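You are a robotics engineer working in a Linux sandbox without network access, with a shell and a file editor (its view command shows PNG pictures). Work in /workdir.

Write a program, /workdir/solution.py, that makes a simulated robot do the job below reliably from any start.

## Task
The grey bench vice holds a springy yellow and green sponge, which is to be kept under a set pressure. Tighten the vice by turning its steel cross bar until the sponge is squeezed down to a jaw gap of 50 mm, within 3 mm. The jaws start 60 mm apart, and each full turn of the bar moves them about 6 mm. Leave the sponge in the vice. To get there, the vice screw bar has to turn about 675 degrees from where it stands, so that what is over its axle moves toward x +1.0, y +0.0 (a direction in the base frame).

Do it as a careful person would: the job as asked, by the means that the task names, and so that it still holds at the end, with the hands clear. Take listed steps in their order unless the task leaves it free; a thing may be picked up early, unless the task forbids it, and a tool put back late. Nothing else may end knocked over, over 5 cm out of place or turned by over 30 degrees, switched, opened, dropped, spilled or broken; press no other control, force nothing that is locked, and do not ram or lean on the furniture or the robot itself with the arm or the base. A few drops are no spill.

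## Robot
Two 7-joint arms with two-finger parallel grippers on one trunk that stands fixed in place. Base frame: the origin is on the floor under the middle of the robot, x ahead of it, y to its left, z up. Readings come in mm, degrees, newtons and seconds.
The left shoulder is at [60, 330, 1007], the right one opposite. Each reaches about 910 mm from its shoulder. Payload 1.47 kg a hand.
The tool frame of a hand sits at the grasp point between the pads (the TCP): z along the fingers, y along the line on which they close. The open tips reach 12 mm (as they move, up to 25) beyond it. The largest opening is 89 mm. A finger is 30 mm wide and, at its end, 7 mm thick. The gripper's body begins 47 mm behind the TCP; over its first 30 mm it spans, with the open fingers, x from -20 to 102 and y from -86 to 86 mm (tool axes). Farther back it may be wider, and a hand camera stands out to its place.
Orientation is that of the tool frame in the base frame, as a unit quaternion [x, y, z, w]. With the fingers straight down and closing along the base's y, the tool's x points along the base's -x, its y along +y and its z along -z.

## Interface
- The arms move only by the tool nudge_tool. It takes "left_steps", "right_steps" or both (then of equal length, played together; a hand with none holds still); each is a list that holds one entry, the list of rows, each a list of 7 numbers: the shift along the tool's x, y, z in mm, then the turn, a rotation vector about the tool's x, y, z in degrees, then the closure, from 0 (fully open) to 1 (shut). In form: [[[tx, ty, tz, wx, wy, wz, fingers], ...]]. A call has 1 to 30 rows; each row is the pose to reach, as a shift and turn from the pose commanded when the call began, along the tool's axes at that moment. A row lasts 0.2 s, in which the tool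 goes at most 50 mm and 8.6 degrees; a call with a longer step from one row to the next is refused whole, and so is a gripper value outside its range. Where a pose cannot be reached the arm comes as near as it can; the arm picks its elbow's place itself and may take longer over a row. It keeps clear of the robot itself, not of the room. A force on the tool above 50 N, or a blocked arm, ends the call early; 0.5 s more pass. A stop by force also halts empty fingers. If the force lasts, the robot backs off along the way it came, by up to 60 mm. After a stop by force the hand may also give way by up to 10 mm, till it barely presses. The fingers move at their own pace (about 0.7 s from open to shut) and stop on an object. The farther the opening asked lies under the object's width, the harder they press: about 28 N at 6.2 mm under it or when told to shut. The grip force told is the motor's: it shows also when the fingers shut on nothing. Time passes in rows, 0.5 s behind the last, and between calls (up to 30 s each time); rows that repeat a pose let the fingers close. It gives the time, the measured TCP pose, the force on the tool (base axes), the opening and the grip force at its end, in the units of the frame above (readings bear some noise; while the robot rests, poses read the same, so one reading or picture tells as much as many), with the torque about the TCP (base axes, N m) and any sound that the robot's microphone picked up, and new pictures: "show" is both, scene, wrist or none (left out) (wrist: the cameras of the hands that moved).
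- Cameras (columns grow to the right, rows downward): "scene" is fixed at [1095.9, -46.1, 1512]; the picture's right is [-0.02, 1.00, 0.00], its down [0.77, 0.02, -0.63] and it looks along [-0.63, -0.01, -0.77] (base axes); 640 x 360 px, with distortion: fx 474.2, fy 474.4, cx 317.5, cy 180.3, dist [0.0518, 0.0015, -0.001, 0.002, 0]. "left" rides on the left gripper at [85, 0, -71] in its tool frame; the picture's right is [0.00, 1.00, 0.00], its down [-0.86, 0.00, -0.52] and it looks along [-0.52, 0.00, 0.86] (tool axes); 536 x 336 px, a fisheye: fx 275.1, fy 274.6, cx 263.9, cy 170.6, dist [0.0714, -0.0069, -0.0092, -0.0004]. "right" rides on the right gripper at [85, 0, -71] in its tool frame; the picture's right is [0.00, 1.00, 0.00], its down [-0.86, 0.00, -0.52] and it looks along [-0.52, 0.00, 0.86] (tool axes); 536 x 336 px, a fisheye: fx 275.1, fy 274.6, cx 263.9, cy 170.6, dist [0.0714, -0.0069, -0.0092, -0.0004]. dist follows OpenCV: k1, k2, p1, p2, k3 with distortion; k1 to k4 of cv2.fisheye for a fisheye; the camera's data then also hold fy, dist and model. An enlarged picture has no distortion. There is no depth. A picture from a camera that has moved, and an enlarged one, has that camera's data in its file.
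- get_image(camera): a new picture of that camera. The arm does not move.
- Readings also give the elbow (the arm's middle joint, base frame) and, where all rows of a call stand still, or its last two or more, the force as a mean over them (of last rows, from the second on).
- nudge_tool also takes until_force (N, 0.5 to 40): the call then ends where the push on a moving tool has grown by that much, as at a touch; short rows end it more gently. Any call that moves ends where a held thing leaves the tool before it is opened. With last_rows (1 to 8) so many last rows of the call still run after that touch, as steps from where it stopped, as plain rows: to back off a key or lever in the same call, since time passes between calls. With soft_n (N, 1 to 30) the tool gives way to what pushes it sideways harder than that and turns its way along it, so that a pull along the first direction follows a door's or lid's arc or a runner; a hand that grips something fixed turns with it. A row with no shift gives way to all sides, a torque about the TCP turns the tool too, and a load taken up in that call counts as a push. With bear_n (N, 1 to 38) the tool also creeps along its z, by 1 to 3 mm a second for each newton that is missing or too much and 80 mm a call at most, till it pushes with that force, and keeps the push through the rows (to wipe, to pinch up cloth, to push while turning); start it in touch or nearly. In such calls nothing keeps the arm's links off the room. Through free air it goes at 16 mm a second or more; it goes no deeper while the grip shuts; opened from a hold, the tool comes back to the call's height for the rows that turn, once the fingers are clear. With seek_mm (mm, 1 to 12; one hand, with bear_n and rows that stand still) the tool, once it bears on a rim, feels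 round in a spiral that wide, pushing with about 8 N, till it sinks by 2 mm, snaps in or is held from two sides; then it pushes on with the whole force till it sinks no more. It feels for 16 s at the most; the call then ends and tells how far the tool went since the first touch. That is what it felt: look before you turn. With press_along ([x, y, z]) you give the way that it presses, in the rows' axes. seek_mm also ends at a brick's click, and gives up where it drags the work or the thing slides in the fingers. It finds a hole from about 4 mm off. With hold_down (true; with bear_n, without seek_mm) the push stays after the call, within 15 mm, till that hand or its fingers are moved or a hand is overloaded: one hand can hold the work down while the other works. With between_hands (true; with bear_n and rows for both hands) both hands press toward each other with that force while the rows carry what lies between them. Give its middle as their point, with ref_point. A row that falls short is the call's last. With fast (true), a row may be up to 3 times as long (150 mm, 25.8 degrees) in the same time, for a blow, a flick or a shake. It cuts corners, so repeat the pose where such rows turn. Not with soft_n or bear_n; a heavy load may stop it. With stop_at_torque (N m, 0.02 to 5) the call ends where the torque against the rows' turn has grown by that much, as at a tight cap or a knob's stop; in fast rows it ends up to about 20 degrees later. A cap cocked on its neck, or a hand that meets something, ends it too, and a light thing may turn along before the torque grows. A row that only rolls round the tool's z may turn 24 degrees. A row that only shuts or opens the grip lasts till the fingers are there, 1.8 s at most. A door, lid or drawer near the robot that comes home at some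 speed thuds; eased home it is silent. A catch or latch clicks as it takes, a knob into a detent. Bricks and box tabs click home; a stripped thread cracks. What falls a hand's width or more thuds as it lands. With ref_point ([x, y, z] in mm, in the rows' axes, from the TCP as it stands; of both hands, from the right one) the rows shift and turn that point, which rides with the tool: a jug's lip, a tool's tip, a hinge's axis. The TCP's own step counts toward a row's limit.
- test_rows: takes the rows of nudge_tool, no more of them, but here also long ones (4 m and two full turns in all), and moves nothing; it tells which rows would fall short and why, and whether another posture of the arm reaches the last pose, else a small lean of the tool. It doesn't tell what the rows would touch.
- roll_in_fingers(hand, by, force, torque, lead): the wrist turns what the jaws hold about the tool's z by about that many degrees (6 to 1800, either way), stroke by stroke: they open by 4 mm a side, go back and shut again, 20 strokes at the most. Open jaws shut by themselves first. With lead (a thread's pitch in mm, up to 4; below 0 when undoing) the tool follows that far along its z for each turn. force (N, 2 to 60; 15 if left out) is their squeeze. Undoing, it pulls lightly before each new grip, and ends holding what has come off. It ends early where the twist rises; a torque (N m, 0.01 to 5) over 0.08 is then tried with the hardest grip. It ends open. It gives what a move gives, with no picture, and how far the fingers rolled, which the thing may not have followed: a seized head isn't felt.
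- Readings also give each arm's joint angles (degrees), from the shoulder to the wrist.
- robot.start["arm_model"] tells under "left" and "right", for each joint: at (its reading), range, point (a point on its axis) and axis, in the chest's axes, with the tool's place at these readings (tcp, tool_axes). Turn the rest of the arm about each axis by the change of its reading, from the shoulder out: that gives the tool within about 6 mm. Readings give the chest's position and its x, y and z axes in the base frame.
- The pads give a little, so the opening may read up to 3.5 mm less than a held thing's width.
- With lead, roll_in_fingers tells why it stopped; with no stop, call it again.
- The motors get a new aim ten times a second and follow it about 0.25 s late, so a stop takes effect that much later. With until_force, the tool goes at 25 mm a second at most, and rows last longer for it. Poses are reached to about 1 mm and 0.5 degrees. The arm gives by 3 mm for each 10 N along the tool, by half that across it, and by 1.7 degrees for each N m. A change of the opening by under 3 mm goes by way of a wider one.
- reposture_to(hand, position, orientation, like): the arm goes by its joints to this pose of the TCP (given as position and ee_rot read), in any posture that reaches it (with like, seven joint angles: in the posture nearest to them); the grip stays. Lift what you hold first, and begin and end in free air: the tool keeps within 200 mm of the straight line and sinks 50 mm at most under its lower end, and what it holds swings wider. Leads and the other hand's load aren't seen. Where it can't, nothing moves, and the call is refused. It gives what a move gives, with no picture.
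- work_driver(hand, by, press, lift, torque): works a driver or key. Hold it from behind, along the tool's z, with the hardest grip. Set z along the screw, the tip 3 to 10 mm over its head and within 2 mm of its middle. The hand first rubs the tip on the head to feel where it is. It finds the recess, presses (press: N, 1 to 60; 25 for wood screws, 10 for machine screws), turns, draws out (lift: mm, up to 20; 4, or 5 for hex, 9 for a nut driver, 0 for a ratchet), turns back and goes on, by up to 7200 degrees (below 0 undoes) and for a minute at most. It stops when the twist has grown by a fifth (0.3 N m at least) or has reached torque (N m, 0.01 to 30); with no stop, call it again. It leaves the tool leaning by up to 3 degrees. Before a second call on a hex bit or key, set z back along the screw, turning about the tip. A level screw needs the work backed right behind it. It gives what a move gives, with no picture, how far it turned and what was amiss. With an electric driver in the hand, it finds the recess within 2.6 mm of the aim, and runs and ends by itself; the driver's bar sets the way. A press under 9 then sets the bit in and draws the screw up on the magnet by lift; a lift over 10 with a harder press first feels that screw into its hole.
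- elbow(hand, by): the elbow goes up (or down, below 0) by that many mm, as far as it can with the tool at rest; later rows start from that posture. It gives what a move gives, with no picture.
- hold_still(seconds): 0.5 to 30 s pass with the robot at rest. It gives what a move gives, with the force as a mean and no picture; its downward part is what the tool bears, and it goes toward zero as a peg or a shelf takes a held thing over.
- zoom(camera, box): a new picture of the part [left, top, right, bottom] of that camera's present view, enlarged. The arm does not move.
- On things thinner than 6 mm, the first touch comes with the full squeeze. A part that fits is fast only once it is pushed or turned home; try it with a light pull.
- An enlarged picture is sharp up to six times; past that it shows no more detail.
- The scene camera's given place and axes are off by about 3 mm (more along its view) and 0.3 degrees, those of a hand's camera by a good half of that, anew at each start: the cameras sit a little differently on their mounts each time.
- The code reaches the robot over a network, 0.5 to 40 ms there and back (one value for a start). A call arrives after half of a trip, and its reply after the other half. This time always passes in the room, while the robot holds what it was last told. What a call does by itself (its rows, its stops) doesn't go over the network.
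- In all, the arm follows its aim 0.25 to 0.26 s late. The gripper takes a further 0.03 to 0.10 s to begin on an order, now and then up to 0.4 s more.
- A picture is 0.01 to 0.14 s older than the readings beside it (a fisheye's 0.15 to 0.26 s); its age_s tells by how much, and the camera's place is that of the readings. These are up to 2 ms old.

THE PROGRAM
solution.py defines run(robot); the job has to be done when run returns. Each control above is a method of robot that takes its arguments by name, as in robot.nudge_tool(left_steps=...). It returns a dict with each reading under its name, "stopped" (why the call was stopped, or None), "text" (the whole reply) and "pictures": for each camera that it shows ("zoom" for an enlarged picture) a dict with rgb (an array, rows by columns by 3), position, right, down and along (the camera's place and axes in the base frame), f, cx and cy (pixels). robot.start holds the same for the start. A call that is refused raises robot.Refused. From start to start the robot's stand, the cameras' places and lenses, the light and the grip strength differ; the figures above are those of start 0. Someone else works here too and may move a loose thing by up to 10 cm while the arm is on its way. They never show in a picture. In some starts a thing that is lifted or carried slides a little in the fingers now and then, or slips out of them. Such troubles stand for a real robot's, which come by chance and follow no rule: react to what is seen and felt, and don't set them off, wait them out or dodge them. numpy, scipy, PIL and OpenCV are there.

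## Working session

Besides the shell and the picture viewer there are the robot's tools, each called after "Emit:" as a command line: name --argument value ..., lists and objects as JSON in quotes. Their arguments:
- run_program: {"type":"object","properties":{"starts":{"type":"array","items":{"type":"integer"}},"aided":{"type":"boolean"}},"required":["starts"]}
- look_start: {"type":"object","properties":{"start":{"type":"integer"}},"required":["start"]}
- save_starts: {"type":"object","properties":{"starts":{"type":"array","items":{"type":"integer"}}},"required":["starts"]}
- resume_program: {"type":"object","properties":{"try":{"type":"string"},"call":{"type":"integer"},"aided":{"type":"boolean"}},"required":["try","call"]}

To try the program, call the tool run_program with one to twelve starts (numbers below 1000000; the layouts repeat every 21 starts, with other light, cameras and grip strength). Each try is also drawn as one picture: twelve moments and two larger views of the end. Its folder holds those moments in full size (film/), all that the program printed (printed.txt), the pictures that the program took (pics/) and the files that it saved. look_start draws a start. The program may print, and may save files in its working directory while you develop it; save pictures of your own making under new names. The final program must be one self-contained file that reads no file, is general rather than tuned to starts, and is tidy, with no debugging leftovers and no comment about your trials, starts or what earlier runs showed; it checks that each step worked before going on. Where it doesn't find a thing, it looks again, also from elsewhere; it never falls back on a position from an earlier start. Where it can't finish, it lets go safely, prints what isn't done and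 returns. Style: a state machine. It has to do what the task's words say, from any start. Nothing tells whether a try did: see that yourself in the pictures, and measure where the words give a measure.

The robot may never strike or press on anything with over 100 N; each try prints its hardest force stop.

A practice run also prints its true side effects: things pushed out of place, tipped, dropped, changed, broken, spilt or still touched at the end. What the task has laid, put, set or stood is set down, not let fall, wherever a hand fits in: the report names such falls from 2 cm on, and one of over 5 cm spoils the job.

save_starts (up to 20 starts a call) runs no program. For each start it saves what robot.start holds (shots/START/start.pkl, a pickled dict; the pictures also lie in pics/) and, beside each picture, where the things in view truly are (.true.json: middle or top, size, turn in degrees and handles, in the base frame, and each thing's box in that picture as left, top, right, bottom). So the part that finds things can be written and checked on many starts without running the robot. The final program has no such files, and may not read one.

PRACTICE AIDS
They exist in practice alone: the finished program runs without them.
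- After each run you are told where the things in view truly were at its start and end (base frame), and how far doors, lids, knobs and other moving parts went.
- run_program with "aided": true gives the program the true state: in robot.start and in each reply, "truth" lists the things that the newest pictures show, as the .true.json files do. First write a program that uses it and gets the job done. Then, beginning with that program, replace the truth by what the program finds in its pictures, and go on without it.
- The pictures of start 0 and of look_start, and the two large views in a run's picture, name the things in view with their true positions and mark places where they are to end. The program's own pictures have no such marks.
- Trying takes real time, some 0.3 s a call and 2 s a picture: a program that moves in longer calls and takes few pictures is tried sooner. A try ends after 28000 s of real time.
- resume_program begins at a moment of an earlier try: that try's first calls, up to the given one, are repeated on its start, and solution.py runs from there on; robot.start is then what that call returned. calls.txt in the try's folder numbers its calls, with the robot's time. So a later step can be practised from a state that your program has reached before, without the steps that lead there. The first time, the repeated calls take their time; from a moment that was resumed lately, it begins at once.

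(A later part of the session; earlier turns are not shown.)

```bash
cd /workdir && cat solution.py
```

```text
"""Tighten a bench vice on its sponge, to a set jaw gap.

The left hand only watches: its camera finds the vice and reads the jaw gap.
The right hand cranks the cross bar round with its shut fingertips. It slants
toward the robot, so that it reaches no farther out than the bar itself does.

Lengths are in mm, angles in degrees, forces in N.
"""
from dataclasses import dataclass, replace
from itertools import combinations

import cv2
import numpy as np
from scipy.optimize import differential_evolution
from scipy.spatial.transform import Rotation

UP = np.array([0.0, 0.0, 1.0])
AHEAD = np.array([1.0, 0.0, 0.0])

# The job.
START_GAP = 60.0
GOAL_GAP = 50.0
GAP_TOLERANCE = 3.0
TURN_PER_MM = 360.0 / 6.0
TOP_MOVES_TOWARD = np.array([1.0, 0.0, 0.0])    # the top of the bar, as it tightens

# The shape of the vice. Heights count from the screw's axle.
JAW_HALF_LENGTH = 72.0
JAW_TOP = 80.0
JAW_BOTTOM = 56.5
JAW_THICKNESS = 24.5
PLATE_THICKNESS = 6.0
BODY_HALF_WIDTH = 40.0
BODY_THICKNESS = 32.5
BAR_TO_JAW_FACE = 73.3
BAR_RADIUS = 5.0
BAR_SHANK = (20.0, 68.0)        # the plain part of each arm, from the axle
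HUB_RADIUS = 15.0
HUB_FRONT = 11.3                # the hub's ends, from the bar
HUB_BACK = 16.0
SPONGE_TOP = 48.0               # where the sponge lies on the slide
SPONGE_AREA = 90.0 * 60.0

# The hand, in its tool frame.
CAMERA_PLACE = np.array([85.0, 0.0, -71.0])
CAMERA_AXES = np.array([[0.0, 1.0, 0.0], [-0.856, 0.0, -0.517], [-0.517, 0.0, 0.856]])
SHUT_TIP_REACH = 24.5
SHUT_TIP_CORNERS = np.array([[x, y, SHUT_TIP_REACH] for x in (-10, 10) for y in (-6, 6)])
OPEN, SHUT = 0.0, 1.0

# Places and postures of the robot itself.
RIGHT_ASIDE = np.array([450.0, -340.0, 1060.0])
RIGHT_READY = np.array([520.0, -330.0, 1020.0])
ELBOW_UP_POSTURE = [-20.0, 10.0, -5.0, 135.0, 92.0, 85.0, -135.0]
LEFT_LOOKOUTS = [((430.0, 170.0, 1120.0), 0.0), ((420.0, 40.0, 1160.0), -25.0),
                 ((420.0, 320.0, 1160.0), 25.0), ((380.0, 170.0, 1200.0), -10.0)]
LOOKOUT_TILT = 26.0

# Cranking. With more slant the knuckles meet the hub; with less, the hand juts out.
SLANT = 23.0
ROLL = 5.0
CRANK_RADIUS = 44.0
TIP_DEPTH = 9.0                 # how far the tips reach through the bar's plane
STAND_OFF = 40.0
ENTRY_LAG = 60.0                # the tips go in this far behind an arm of the bar
CONTACT_LAG = 27.0              # and push it from this far behind
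STAGE_TURN = 180.0
ROW_TURN = 6.0
TOUCH_FORCE = 4.0
TRAVEL_FORCE = 15.0
CRANK_FORCE = 20.0
CLOSE_ENOUGH = 0.4              # no more cranking this near to the goal
GOOD_ENOUGH = 0.8               # no new start on the bar this near to the goal
MAX_SETBACKS = 10

# Edge matching.
COARSE, FINE = 5.0, 1.2         # blur, in pixels
MIN_JAW_SUPPORT = 0.33
MIN_BAR_SUPPORT = 0.35


class Unfinished(Exception):
    """The job cannot be carried on."""


# ---------------------------------------------------------------- geometry

def unit(vector):
    return vector / np.linalg.norm(vector, axis=-1, keepdims=True)


def about(axis, angle):
    return Rotation.from_rotvec(np.multiply.outer(angle, axis), degrees=True)


def frame(z_axis, x_hint):
    """The orientation with this z axis, and its x axis as near the hint as can be."""
    z_axis = unit(z_axis)
    y_axis = unit(np.cross(z_axis, x_hint))
    return Rotation.from_matrix(np.column_stack([np.cross(y_axis, z_axis), y_axis, z_axis]))


def camera_axes(picture):
    return np.array([picture["right"], picture["down"], picture["along"]], float)


def project(picture, points):
    """Pixels of base-frame points in an enlarged picture, which has no distortion."""
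    seen = (points - picture["position"]) @ camera_axes(picture).T
    return picture["f"] * seen[..., :2] / seen[..., 2:] + [picture["cx"], picture["cy"]]


def ray(picture, pixel):
    """The base-frame direction in which a whole picture shows this pixel."""
    lens = np.array([[picture["f"], 0, picture["cx"]],
                     [0, picture.get("fy", picture["f"]), picture["cy"]], [0, 0, 1.0]])
    model = cv2.fisheye if picture.get("model") == "fisheye" else cv2
    distortion = np.asarray(picture.get("dist", np.zeros(4)), float)
    x, y = model.undistortPoints(np.array([[pixel]], float), lens, distortion).ravel()
    return unit(np.array([x, y, 1.0]) @ camera_axes(picture))


# ---------------------------------------------------------------- the sponge

@dataclass
class Sighting:
    """A green patch in one picture."""
    eye: np.ndarray
    direction: np.ndarray
    solid_angle: float
    by_yellow: bool


def sponge_colours(picture):
    """Masks of the green and of the yellow pixels, with the colour cast taken out."""
    rgb = cv2.GaussianBlur(picture["rgb"].astype(np.float32), (0, 0), 1.0) + 4
    rgb /= np.median((rgb / rgb.mean(axis=2, keepdims=True)).reshape(-1, 3), axis=0)
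    red, green, blue = rgb.transpose(2, 0, 1)
    return ((green > 1.3 * red) & (green > 1.15 * blue),
            (green > 1.5 * blue) & (green > 0.8 * red) & (red > 0.9 * green))


def sightings(picture):
    green, yellow = sponge_colours(picture)
    green = cv2.morphologyEx(green.astype(np.uint8), cv2.MORPH_OPEN, np.ones((3, 3)))
    count, labels, stats, middles = cv2.connectedComponentsWithStats(green)
    found = []
    for label in range(1, count):
        area = stats[label, cv2.CC_STAT_AREA]
        if area >= 60:
            around = cv2.dilate((labels == label).astype(np.uint8), np.ones((11, 11))) > 0
            found.append(Sighting(np.array(picture["position"]), ray(picture, middles[label]),
                                  area / picture["f"] ** 2, yellow[around].sum() >= 10))
    return found


def sponge_candidates(views):
    """Places where two views agree on a sponge-sized green patch by yellow, best first."""
    found = []
    for first, second in combinations(views, 2):
        for one, two in ((one, two) for one in first for two in second):
            if not (one.by_yellow or two.by_yellow) or one.direction @ two.direction > 0.98:
                continue
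            ranges = np.linalg.lstsq(np.column_stack([one.direction, -two.direction]),
                                     two.eye - one.eye, rcond=None)[0]
            ends = [seen.eye + reach * seen.direction for seen, reach in zip((one, two), ranges)]
            areas = ranges ** 2 * [one.solid_angle, two.solid_angle] / SPONGE_AREA
            if (ranges.min() > 100 and np.linalg.norm(ends[0] - ends[1]) < 30
                    and areas.min() > 0.05 and 0.25 < areas.max() < 1.6):
                found.append((areas.sum(), np.mean(ends, axis=0)))
    return [place for _, place in sorted(found, key=lambda entry: -entry[0])]


# ---------------------------------------------------------------- the vice

@dataclass
class Vice:
    """Where the vice stands. Its axes: along the jaws, into it along the screw, and up."""
    origin: np.ndarray          # on the axle, in the plane of the fixed jaw's face
    yaw: float
    gap: float                  # between the plates' top edges, as the camera sees it

    @property
    def axes(self):
        return vice_axes(self.yaw)

    @property
    def hub(self):
        """Where the bar crosses the axle."""
        return self.place([0.0, -self.gap - BAR_TO_JAW_FACE, 0.0])

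    @property
    def mouth(self):
        """The middle between the jaws."""
        return self.place([0.0, -self.gap / 2, JAW_BOTTOM])

    def place(self, local):
        return self.origin + np.asarray(local) @ self.axes


def vice_axes(yaw):
    along = about(UP, yaw).apply(TOP_MOVES_TOWARD)
    return np.stack([along, np.cross(UP, along), np.broadcast_to(UP, along.shape)], axis=-2)


def spoke(angle):
    """The direction at this angle from upright, in the vice's axes; tightening adds to it."""
    angle = np.radians(angle)
    return np.stack([np.sin(angle), np.zeros_like(angle), np.cos(angle)], axis=-1)


def pieces(*lines):
    """Cut lines, each a pair of points, into pieces about 5 mm long."""
    cut = []
    for start, end in lines:
        count = max(1, round(np.linalg.norm(np.subtract(end, start)) / 5))
        points = np.linspace(start, end, count + 1)
        cut.append(np.stack([points[:-1], points[1:]], axis=1))
    return np.concatenate(cut)


def jaw_edges(side):
    """Edges of the fixed (+1) or sliding (-1) jaw seen from above, counted from its face."""
    end, top, low, body = JAW_HALF_LENGTH, JAW_TOP, JAW_BOTTOM, BODY_HALF_WIDTH
    plate, back, rear = side * np.array([PLATE_THICKNESS, JAW_THICKNESS, BODY_THICKNESS])
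    lengthwise = [((-end, 0, top), (end, 0, top)), ((-end, plate, top), (end, plate, top)),
                  ((-end, 0, low), (end, 0, low)), ((-body, rear, top), (body, rear, top)),
                  ((-end, back, top), (-body, back, top)), ((body, back, top), (end, back, top))]
    upright = [((-end, 0, top), (-end, 0, low)), ((-end, plate, top), (-end, plate, low))]
    across = [((-end, 0, top), (-end, back, top)), ((-end, 0, low), (-end, back, low)),
              ((end, 0, top), (end, back, top))]
    # The short edges across the ends count twice: they alone place the jaw lengthwise.
    return pieces(*lengthwise, *upright, *across, *across)


def rod_outline(eye, axis, radius, spans):
    """The two sides of round rods through the origin, as seen from the eye."""
    across = radius * unit(np.cross(axis, eye))[..., None, None, :]
    line = pieces(*[((start,), (end,)) for start, end in spans]) * axis[..., None, None, :]
    return np.concatenate([line + across, line - across], axis=-3)


def hub_edges(eye):
    """The hub's sides and the rim of its front, counted from the bar's middle."""
    axle = np.array([0.0, 1.0, 0.0])
    rim = (HUB_RADIUS - 0.5) * spoke(np.linspace(0, 360, 19)) - HUB_FRONT * axle
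    return np.concatenate([rod_outline(eye, axle, HUB_RADIUS, [(-HUB_FRONT, HUB_BACK)]),
                           np.stack([rim[:-1], rim[1:]], axis=1)])


class EdgeMap:
    """Tells how well an enlarged picture shows edges at given places."""

    def __init__(self, picture):
        self.picture = picture
        shade = np.log(picture["rgb"][..., 0].astype(np.float32) + 15)
        shade = cv2.GaussianBlur(shade, (0, 0), 1.1)
        slope = (cv2.Sobel(shade, -1, 1, 0) + 1j * cv2.Sobel(shade, -1, 0, 1)) / 8
        # Squaring doubles the slope's angle, so dark-to-light and light-to-dark count alike.
        field = slope ** 2 / (np.abs(slope) ** 2 + 0.03 ** 2)
        field = np.dstack([field.real, field.imag]).astype(np.float32)
        self.fields = {blur: cv2.GaussianBlur(field, (0, 0), blur) for blur in (COARSE, FINE)}

    def support(self, edges, blur):
        """A score up to 1 for each set of pieces in an array of sets x pieces x 2 x 3."""
        ends = project(self.picture, edges)
        field = cv2.remap(self.fields[blur], ends.mean(axis=2).astype(np.float32), None,
                          cv2.INTER_LINEAR)
        run = unit(ends[:, :, 1] - ends[:, :, 0]) @ [1, 1j]
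        return -((field @ [1, 1j]) * np.conj(run) ** 2).real.mean(axis=1)


def best_match(support, middle, reach):
    """The values within reach of the middle that have the most support, and that support."""
    for blur, crowd in ((COARSE, 50), (FINE, 20)):
        bounds = np.column_stack([middle - reach, middle + reach])
        best = differential_evolution(
            lambda values: -support(values.T, blur), bounds, strategy="rand1bin", popsize=crowd,
            maxiter=80, mutation=(0.3, 0.8), recombination=0.9, tol=1e-3, seed=0, polish=False,
            vectorized=True, updating="deferred")
        middle, reach = best.x, np.minimum(reach, 3.0)
    return best.x, -best.fun


def fit_vice(pictures, guess):
    """Match both jaws and the hub to pictures taken from above."""
    maps = [EdgeMap(picture) for picture in pictures]
    fixed, sliding = jaw_edges(+1), jaw_edges(-1)
    models = []
    for picture in pictures:
        hub = hub_edges(guess.axes @ (picture["position"] - guess.hub)) - [0, BAR_TO_JAW_FACE, 0]
        models.append(np.concatenate([fixed, sliding, hub]))
    slides = np.zeros_like(models[0])
    slides[len(fixed):, :, 1] = -1

    def support(values, blur):
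        origin, yaw, gap = values[:, None, None, :3], values[:, 3], values[:, 4, None, None, None]
        axes = vice_axes(yaw)[:, None]
        return np.mean([edge_map.support(origin + (model + gap * slides) @ axes, blur)
                        for edge_map, model in zip(maps, models)], axis=0)

    values, score = best_match(support, np.array([*guess.origin, guess.yaw, guess.gap]),
                               np.array([30.0, 20.0, 30.0, 10.0, 8.0]))
    return Vice(values[:3], values[3], values[4]) if score >= MIN_JAW_SUPPORT else None


def fit_gap(picture, vice):
    """The gap between the jaws in a picture taken from over their middle, or None."""
    edge_map = EdgeMap(picture)
    faces = []
    for side, nearest, farthest in ((+1, -4.0, 4.0), (-1, -START_GAP - 10, -GOAL_GAP + 10)):
        tried = np.arange(nearest, farthest, 0.05)
        shifts = np.outer(tried, [0, 1, 0])[:, None, None]
        scores = edge_map.support(vice.place(jaw_edges(side) + shifts), FINE)
        if scores.max() < MIN_JAW_SUPPORT:
            return None
        faces.append(tried[scores.argmax()])
    return faces[0] - faces[1]


def fit_bar(picture, vice):
    """The hub's place and the bar's angle in a picture taken from the front, or None."""
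    edge_map = EdgeMap(picture)
    eye = vice.axes @ (picture["position"] - vice.hub)
    hub = hub_edges(eye)
    arms = [BAR_SHANK, np.negative(BAR_SHANK)]

    def support(values, blur):
        bar = rod_outline(eye, spoke(values[:, 2]), BAR_RADIUS, arms)
        model = np.concatenate([bar, np.broadcast_to(hub, (len(values), *hub.shape))], axis=1)
        middle = vice.hub + values[:, :2] @ vice.axes[[0, 2]]
        return edge_map.support(middle[:, None, None] + model @ vice.axes, blur)

    values, score = best_match(support, np.zeros(3), np.array([8.0, 8.0, 100.0]))
    if score < MIN_BAR_SUPPORT:
        return None
    return vice.hub + values[:2] @ vice.axes[[0, 2]], values[2]


def sponge_between_jaws(picture, vice):
    patch = [(along, -vice.gap / 2 + across, SPONGE_TOP)
             for along in range(-30, 31, 10) for across in (-10, 0, 10)]
    pixels = project(picture, vice.place(patch)).astype(np.float32)[None]
    green = sponge_colours(picture)[0].astype(np.float32)
    return cv2.remap(green, pixels, None, cv2.INTER_NEAREST).mean() > 0.5


# ---------------------------------------------------------------- the hands

class Hand:
    """Moves one hand through base-frame poses, and works its camera."""

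    def __init__(self, robot, side):
        self.robot, self.side, self.fingers = robot, side, OPEN
        self._read(robot.start)
        self.aim = self.position

    def _read(self, reply):
        self.position = np.array(reply[f"{self.side}_position"], float)
        self.rotation = Rotation.from_quat(reply[f"{self.side}_ee_rot"])
        self.opening = reply[f"{self.side}_opening"]
< truncated lines 362-379 >
...  # Rows count from the commanded pose; leaning on the reading keeps offsets away.
            self.aim = (position + self.position) / 2
        return True

    def move(self, position, rotation=None, step=25.0, force=None):
        """Go straight to a pose. True if it got there."""
        rotation = self.rotation if rotation is None else rotation
        shift, turn = position - self.aim, (self.rotation.inv() * rotation).as_rotvec(degrees=True)
        rows = int(max(np.linalg.norm(shift) / step, np.linalg.norm(turn) / 7)) + 1
        return self.follow([(self.aim + share * shift,
                             self.rotation * Rotation.from_rotvec(share * turn, degrees=True))
                            for share in np.arange(1, rows + 1) / rows], force)

    def shut(self):
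        self.fingers = SHUT
        return self.follow(5 * [(self.aim, self.rotation)], None) and self.opening < 3

    def reposture(self, position, rotation, like):
        """Take up a pose in the posture nearest to the given one, else by a straight move."""
        try:
            self._read(self.robot.reposture_to(hand=self.side, position=position.tolist(),
                                               orientation=rotation.as_quat().tolist(), like=like))
            self.aim = self.position
        except self.robot.Refused:
            print(f"The {self.side} arm keeps its posture.")
        return self.move(position, rotation)

    def point_camera(self, eye, target):
        """Put the camera at the eye, looking at the target from the robot's side."""
        rotation = frame(target - eye, -AHEAD) * frame(CAMERA_AXES[2], [1, 0, 0]).inv()
        return self.move(eye - rotation.apply(CAMERA_PLACE), rotation)

    def picture(self):
        self._read(self.robot.hold_still(seconds=0.5))
        return self.robot.get_image(camera=self.side)["pictures"][self.side]

    def close_up(self, target, radius):
        """An enlarged picture of what lies within that radius of the target."""
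        self._read(self.robot.hold_still(seconds=0.5))
        lens = self.robot.start["pictures"][self.side]
        seen = CAMERA_AXES @ (self.rotation.inv().apply(target - self.position) - CAMERA_PLACE)
        size = np.array(lens["rgb"].shape[1::-1])
        half = min(lens["f"] * np.arctan2(radius, seen[2]), size.min() / 2 - 1)
        middle = lens["f"] * np.arctan2(seen[:2], seen[2]) + [lens["cx"], lens["cy"]]
        middle = np.clip(middle, half, size - half)
        box = [int(edge) for edge in (*(middle - half), *(middle + half))]
        return self.robot.zoom(camera=self.side, box=box)["pictures"]["zoom"]


def crank_rotation(axes):
    """The right hand's orientation: level, camera up, slanted toward the robot."""
    return frame(about(UP, -SLANT).apply(axes[1]), UP) * about([0.0, 0.0, 1.0], ROLL)


# ---------------------------------------------------------------- the job

class Job:
    """A state machine: each state is a method that returns the next one, or None at the end."""

    def __init__(self, robot):
        self.robot = robot
        self.left, self.right = Hand(robot, "left"), Hand(robot, "right")
        self.views = [sightings(robot.start["pictures"]["scene"])]
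        self.lookouts = list(LEFT_LOOKOUTS)
        self.rejected = []          # places that looked like the sponge but show no vice
        self.sponge = None
        self.vice = None
        self.first_gap = None       # the camera's reading before the bar was touched
        self.hub_offset = np.zeros(3)
        self.bar_angle = 0.0
        self.finger_angle = 0.0
        self.slack = 0.0            # how far the fingers have to go before they push the bar
        self.sense = 1.0            # +1 tightens, -1 loosens
        self.at_bar = False
        self.setbacks = 0

    def run(self):
        state = self.make_ready
        try:
            while state is not None:
                state = state()
        except (Unfinished, self.robot.Refused) as trouble:
            self.give_up(trouble)

    # States.

    def make_ready(self):
        """Shut the right fingers and hold that hand level, out of the left one's way."""
        if not (self.right.move(RIGHT_ASIDE) and self.right.shut()
                and self.right.reposture(RIGHT_READY, crank_rotation(vice_axes(0.0)),
                                         ELBOW_UP_POSTURE)):
            return self.retry("the right hand did not get ready", self.make_ready)
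        return self.find_sponge

    def find_sponge(self):
        """Look over the bench from one more place, and set that view against the others."""
        if not self.lookouts:
            raise Unfinished("no vice with a green and yellow sponge is to be seen")
        position, pan = self.lookouts.pop(0)
        tilted = about([0.0, -1.0, 0.0], LOOKOUT_TILT) * frame(-UP, -AHEAD)
        self.left.move(np.array(position), about(UP, pan) * tilted)
        self.views.append(sightings(self.left.picture()))
        for place in sponge_candidates(self.views):
            if all(np.linalg.norm(place - other) > 40 for other in self.rejected):
                self.sponge = place
                return self.survey_vice
        self.views.append(sightings(self.robot.get_image(camera="scene")["pictures"]["scene"]))
        return self.find_sponge

    def survey_vice(self):
        """Fit the vice's shape to close views from over the bar and from over the jaws."""
        axes = vice_axes(0.0)
        guess = Vice(self.sponge + [0.0, START_GAP / 2, -SPONGE_TOP] @ axes, 0.0, START_GAP)
        for raised in (0.0, 30.0):
            pictures = []
            for target, offset in ((guess.hub + [0, 55, 40] @ axes, [-230, -45, 185]),
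                                   (guess.mouth, [-215, 0, 195])):
                self.left.point_camera(target + offset @ axes + raised * UP, target)
                pictures.append(self.left.close_up(target, 115))
            self.vice = fit_vice(pictures, guess)
            if self.vice is not None:
                return self.watch_jaws
        self.rejected.append(self.sponge)
        return self.find_sponge

    def watch_jaws(self):
        """Station the left camera over the gap, and take its first reading."""
        mouth = self.vice.mouth
        if not self.left.point_camera(mouth + [-200, 0, 190] @ self.vice.axes, mouth):
            return self.retry("the left camera did not get over the jaws", self.survey_vice)
        surveyed = self.vice.gap
        self.read_gap()
        if abs(self.vice.gap - surveyed) > 2:
            return self.retry("two readings of the gap disagree", self.survey_vice)
        self.first_gap = self.vice.gap
        print(f"Vice found, with its hub at {self.vice.hub.round()}: {self.report()}.")
        return self.sight_bar

    def sight_bar(self):
        """Look at the bar from the front: its hub and its angle."""
        aside = [(0, 0, 0), (-20, 0, 20), (0, -25, -10)][self.setbacks % 3] @ self.vice.axes
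        if not self.right.move(self.front_position() + aside, self.crank_rotation, step=15):
            return self.retry("the right hand did not get in front of the bar", self.sight_bar)
        found = fit_bar(self.right.close_up(self.vice.hub, 100), self.vice)
        if found is None:
            return self.retry("the bar was not made out", self.sight_bar)
        self.hub_offset, self.bar_angle = found[0] - self.vice.hub, found[1]
        return self.touch_hub

    def touch_hub(self):
        """Touch the hub's front with the fingertips, which tells the bar's plane exactly."""
        axle, rotation = self.vice.axes[1], self.crank_rotation
        face = self.hub - HUB_FRONT * axle
        tip = rotation.apply([0, 0, SHUT_TIP_REACH])
        corner_lead = ((rotation.apply(SHUT_TIP_CORNERS) - tip) @ axle).max()
        touching = face - tip - corner_lead * axle
        self.at_bar = True
        if not self.right.move(touching - 20 * axle, rotation, force=TRAVEL_FORCE):
            return self.retry("the way to the hub is blocked", self.withdraw)
        self.right.move(touching + 8 * axle, rotation, step=2, force=TOUCH_FORCE)
        error = (self.right.position - touching) @ axle
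        if not self.right.stopped or abs(error) > 7:
            return self.retry("the hub was not felt where it was seen", self.withdraw)
        self.hub_offset = self.hub_offset + error * axle
        if not self.right.move(touching - 20 * axle, rotation, step=10):
            return self.retry("the fingers did not come away from the hub", self.withdraw)
        return self.engage

    def engage(self):
        """Put the fingertips through the bar's plane, behind the arm on the robot's side."""
        self.sense = np.sign(self.excess)
        self.finger_angle = (self.bar_angle - self.sense * ENTRY_LAG) % 180 - 180
        self.slack = ENTRY_LAG - CONTACT_LAG
        inside, rotation = self.crank_position(self.finger_angle), self.crank_rotation
        outside = inside - STAND_OFF * self.vice.axes[1]
        if not (self.right.move(outside, rotation, force=TRAVEL_FORCE)
                and self.right.move(inside, rotation, step=4, force=TOUCH_FORCE + 2)):
            return self.retry("the fingers met something beside the bar", self.withdraw)
        return self.crank

    def crank(self):
        """Push the bar round by half a turn at most, then check that the jaw has followed."""
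        turn = min(STAGE_TURN, self.slack + abs(self.excess) * TURN_PER_MM)
        sweep = np.linspace(0, turn, int(np.ceil(turn / ROW_TURN)) + 1)[1:]
        travel = np.maximum(sweep - self.slack, 0) / TURN_PER_MM
        axle, before = self.vice.axes[1], self.vice.gap
        helix = [self.crank_position(self.finger_angle + swept) + slid * axle
                 for swept, slid in zip(self.sense * sweep, self.sense * travel)]
        arrived = self.right.follow([(place, self.crank_rotation) for place in helix], CRANK_FORCE)
        self.read_gap()
        if not arrived:
            return self.retry("the fingers were held up on their circle", self.withdraw)
        self.finger_angle += self.sense * turn
        self.slack = 0.0
        if abs(self.sense * (before - self.vice.gap) - travel[-1]) > 1.0:
            return self.retry("the jaw did not follow the fingers", self.withdraw)
        print(f"Cranked {turn:.0f} degrees: {self.report()}.")
        return self.crank if self.sense * self.excess > CLOSE_ENOUGH else self.ease_off

    def ease_off(self):
        """Go back a little on the circle, so that the fingers leave without dragging the bar."""
        self.right.follow([(self.crank_position(self.finger_angle - self.sense * back),
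                            self.crank_rotation) for back in (6, 12, 18, 24)], CRANK_FORCE)
        return self.withdraw

    def withdraw(self):
        """Take the fingertips out of the bar's way."""
        if not self.leave_bar():
            return self.retry("the fingers did not come clear of the bar", self.withdraw)
        return self.verify

    def verify(self):
        """With the hand off the bar, see whether the gap is right and the sponge is there."""
        self.robot.hold_still(seconds=2.0)
        picture = self.read_gap()
        if abs(self.excess) > GOOD_ENOUGH:
            return self.retry("the gap is not right yet", self.sight_bar)
        if not sponge_between_jaws(picture, self.vice):
            raise Unfinished("the gap is set, but the sponge is not seen between the jaws")
        return self.finish

    def finish(self):
        """Leave the vice with both hands clear."""
        if not self.clear_hands():
            return self.retry("the hands did not get back from the vice", self.finish)
        print(f"Done, with the sponge in the vice: {self.report()}.")
        return None

    # What the states share.

    @property
    def gap(self):
        """The stated starting gap, less the way that the jaw has been seen to go."""
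        return START_GAP - (self.first_gap - self.vice.gap)

    @property
    def excess(self):
        """How much too wide the gap is. It leans a little toward the camera's direct reading,
        so that both measures end within the tolerance."""
        lean = np.clip((self.vice.gap - self.gap) / 2, -GAP_TOLERANCE / 3, GAP_TOLERANCE / 3)
        return self.gap + lean - GOAL_GAP

    @property
    def hub(self):
        """The hub as the right hand has seen and felt it; it travels with the sliding jaw."""
        return self.vice.hub + self.hub_offset

    @property
    def crank_rotation(self):
        return crank_rotation(self.vice.axes)

    def crank_position(self, angle):
        """The TCP that has the fingers cross the bar's plane at this angle of their circle."""
        beyond = SHUT_TIP_REACH - TIP_DEPTH / np.cos(np.radians(SLANT))
        crossing = self.hub + CRANK_RADIUS * spoke(angle) @ self.vice.axes
        return crossing - self.crank_rotation.apply([0, 0, beyond])

    def front_position(self):
        return self.vice.hub - self.crank_rotation.apply([15.0, 0.0, 135.0])

    def read_gap(self):
        """Read the gap anew with the left camera, and return the picture."""
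        for back in (0.0, 0.0, 15.0, 15.0):
            if back:
                self.left.move(self.left.aim - back * AHEAD)
            picture = self.left.close_up(self.vice.mouth, 90)
            gap = fit_gap(picture, self.vice)
            if gap is not None:
                self.vice = replace(self.vice, gap=gap)
                return picture
        raise Unfinished("the jaws cannot be made out")

    def leave_bar(self):
        """Draw the right hand back along its fingers. True once it is clear of the bar."""
        if self.at_bar:
            back = self.right.aim - self.right.rotation.apply([0, 0, 2 * STAND_OFF])
            self.at_bar = not self.right.move(back, step=8)
        return not self.at_bar

    def clear_hands(self):
        """Take both hands back toward the robot. True if they got there."""
        right_clear = self.leave_bar() and self.right.move(RIGHT_READY)
        return self.left.move(np.array(LEFT_LOOKOUTS[0][0])) and right_clear

    def report(self):
        if self.first_gap is None:
            return "the vice has not been touched"
        return (f"the gap is {self.gap:.1f} mm by the jaw's travel "
                f"and {self.vice.gap:.1f} mm between the plates' edges")

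    def retry(self, trouble, state):
        self.setbacks += 1
        if self.setbacks > MAX_SETBACKS:
            raise Unfinished(trouble)
        print(f"Trying again: {trouble}.")
        return state

    def give_up(self, trouble):
        try:
            self.clear_hands()
        except self.robot.Refused as refusal:
            print(f"The hands could not be drawn back: {refusal}")
        print(f"Not done: {trouble}. The jaws are to hold the sponge at {GOAL_GAP:.0f} mm, "
              f"within {GAP_TOLERANCE:.0f} mm; {self.report()}.")


def run(robot):
    Job(robot).run()
```

View /workdir/runs/010_start35/film.png

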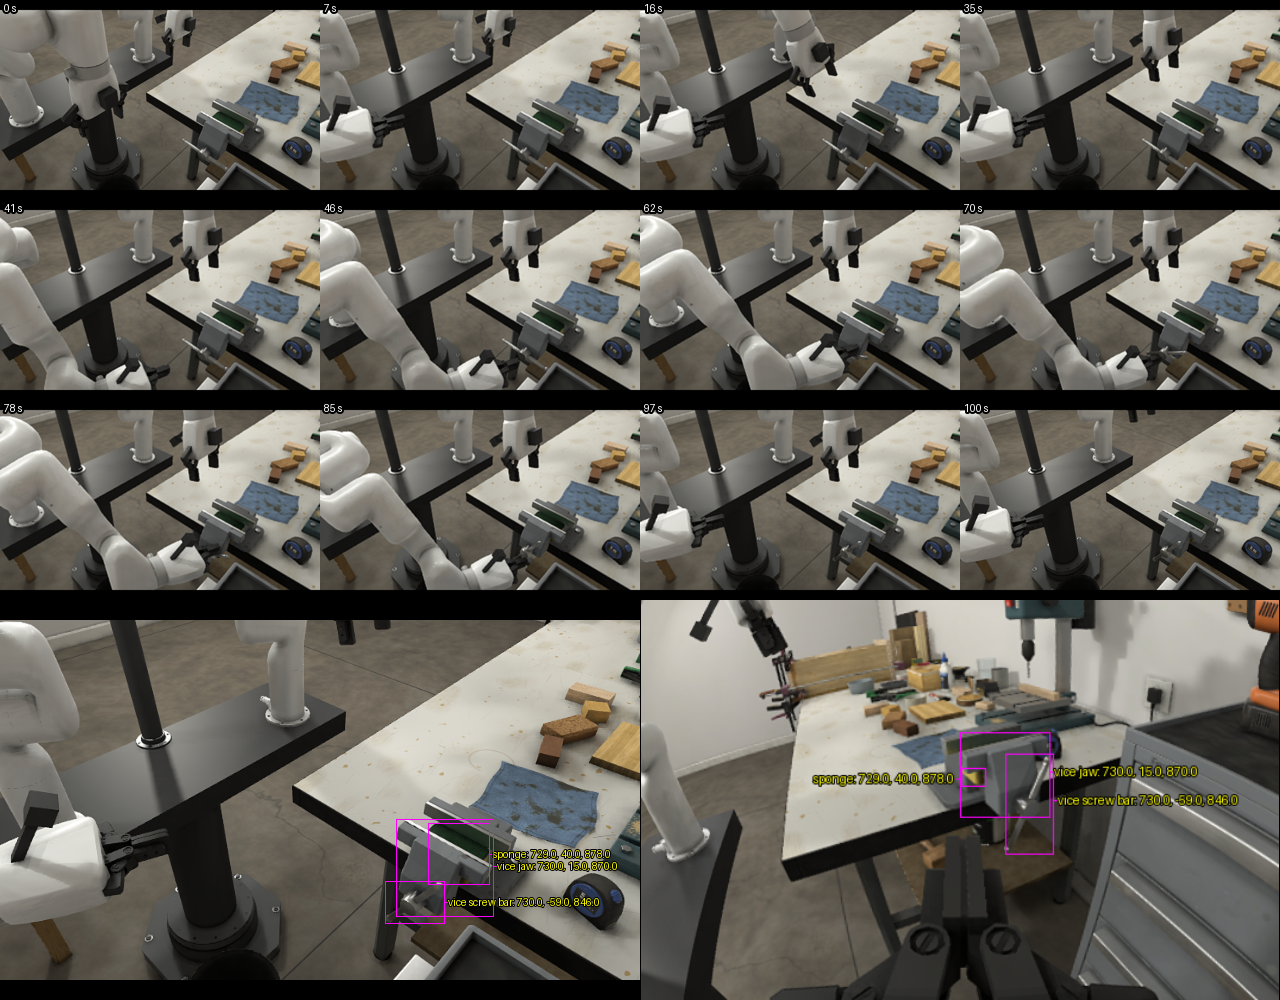

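```bash
cd /workdir && ls runs/010_start35/pics runs/010_start35/film
```

```text
runs/010_start35/film:
00_0s.png
01_7s.png
02_16s.png
03_35s.png
04_41s.png
05_46s.png
06_62s.png
07_70s.png
08_78s.png
09_85s.png
10_97s.png
11_100s.png

runs/010_start35/pics:
000_left.json
000_left.png
000_right.json
000_right.png
000_scene.json
000_scene.png
008_left.json
008_left.png
009_scene.json
009_scene.png
012_left.json
012_left.png
016_zoom.json
016_zoom.png
019_zoom.json
019_zoom.png
023_zoom.json
023_zoom.png
027_zoom.json
027_zoom.png
038_zoom.json
038_zoom.png
042_zoom.json
042_zoom.png
046_zoom.json
046_zoom.png
050_zoom.json
050_zoom.png
056_zoom.json
056_zoom.png
```

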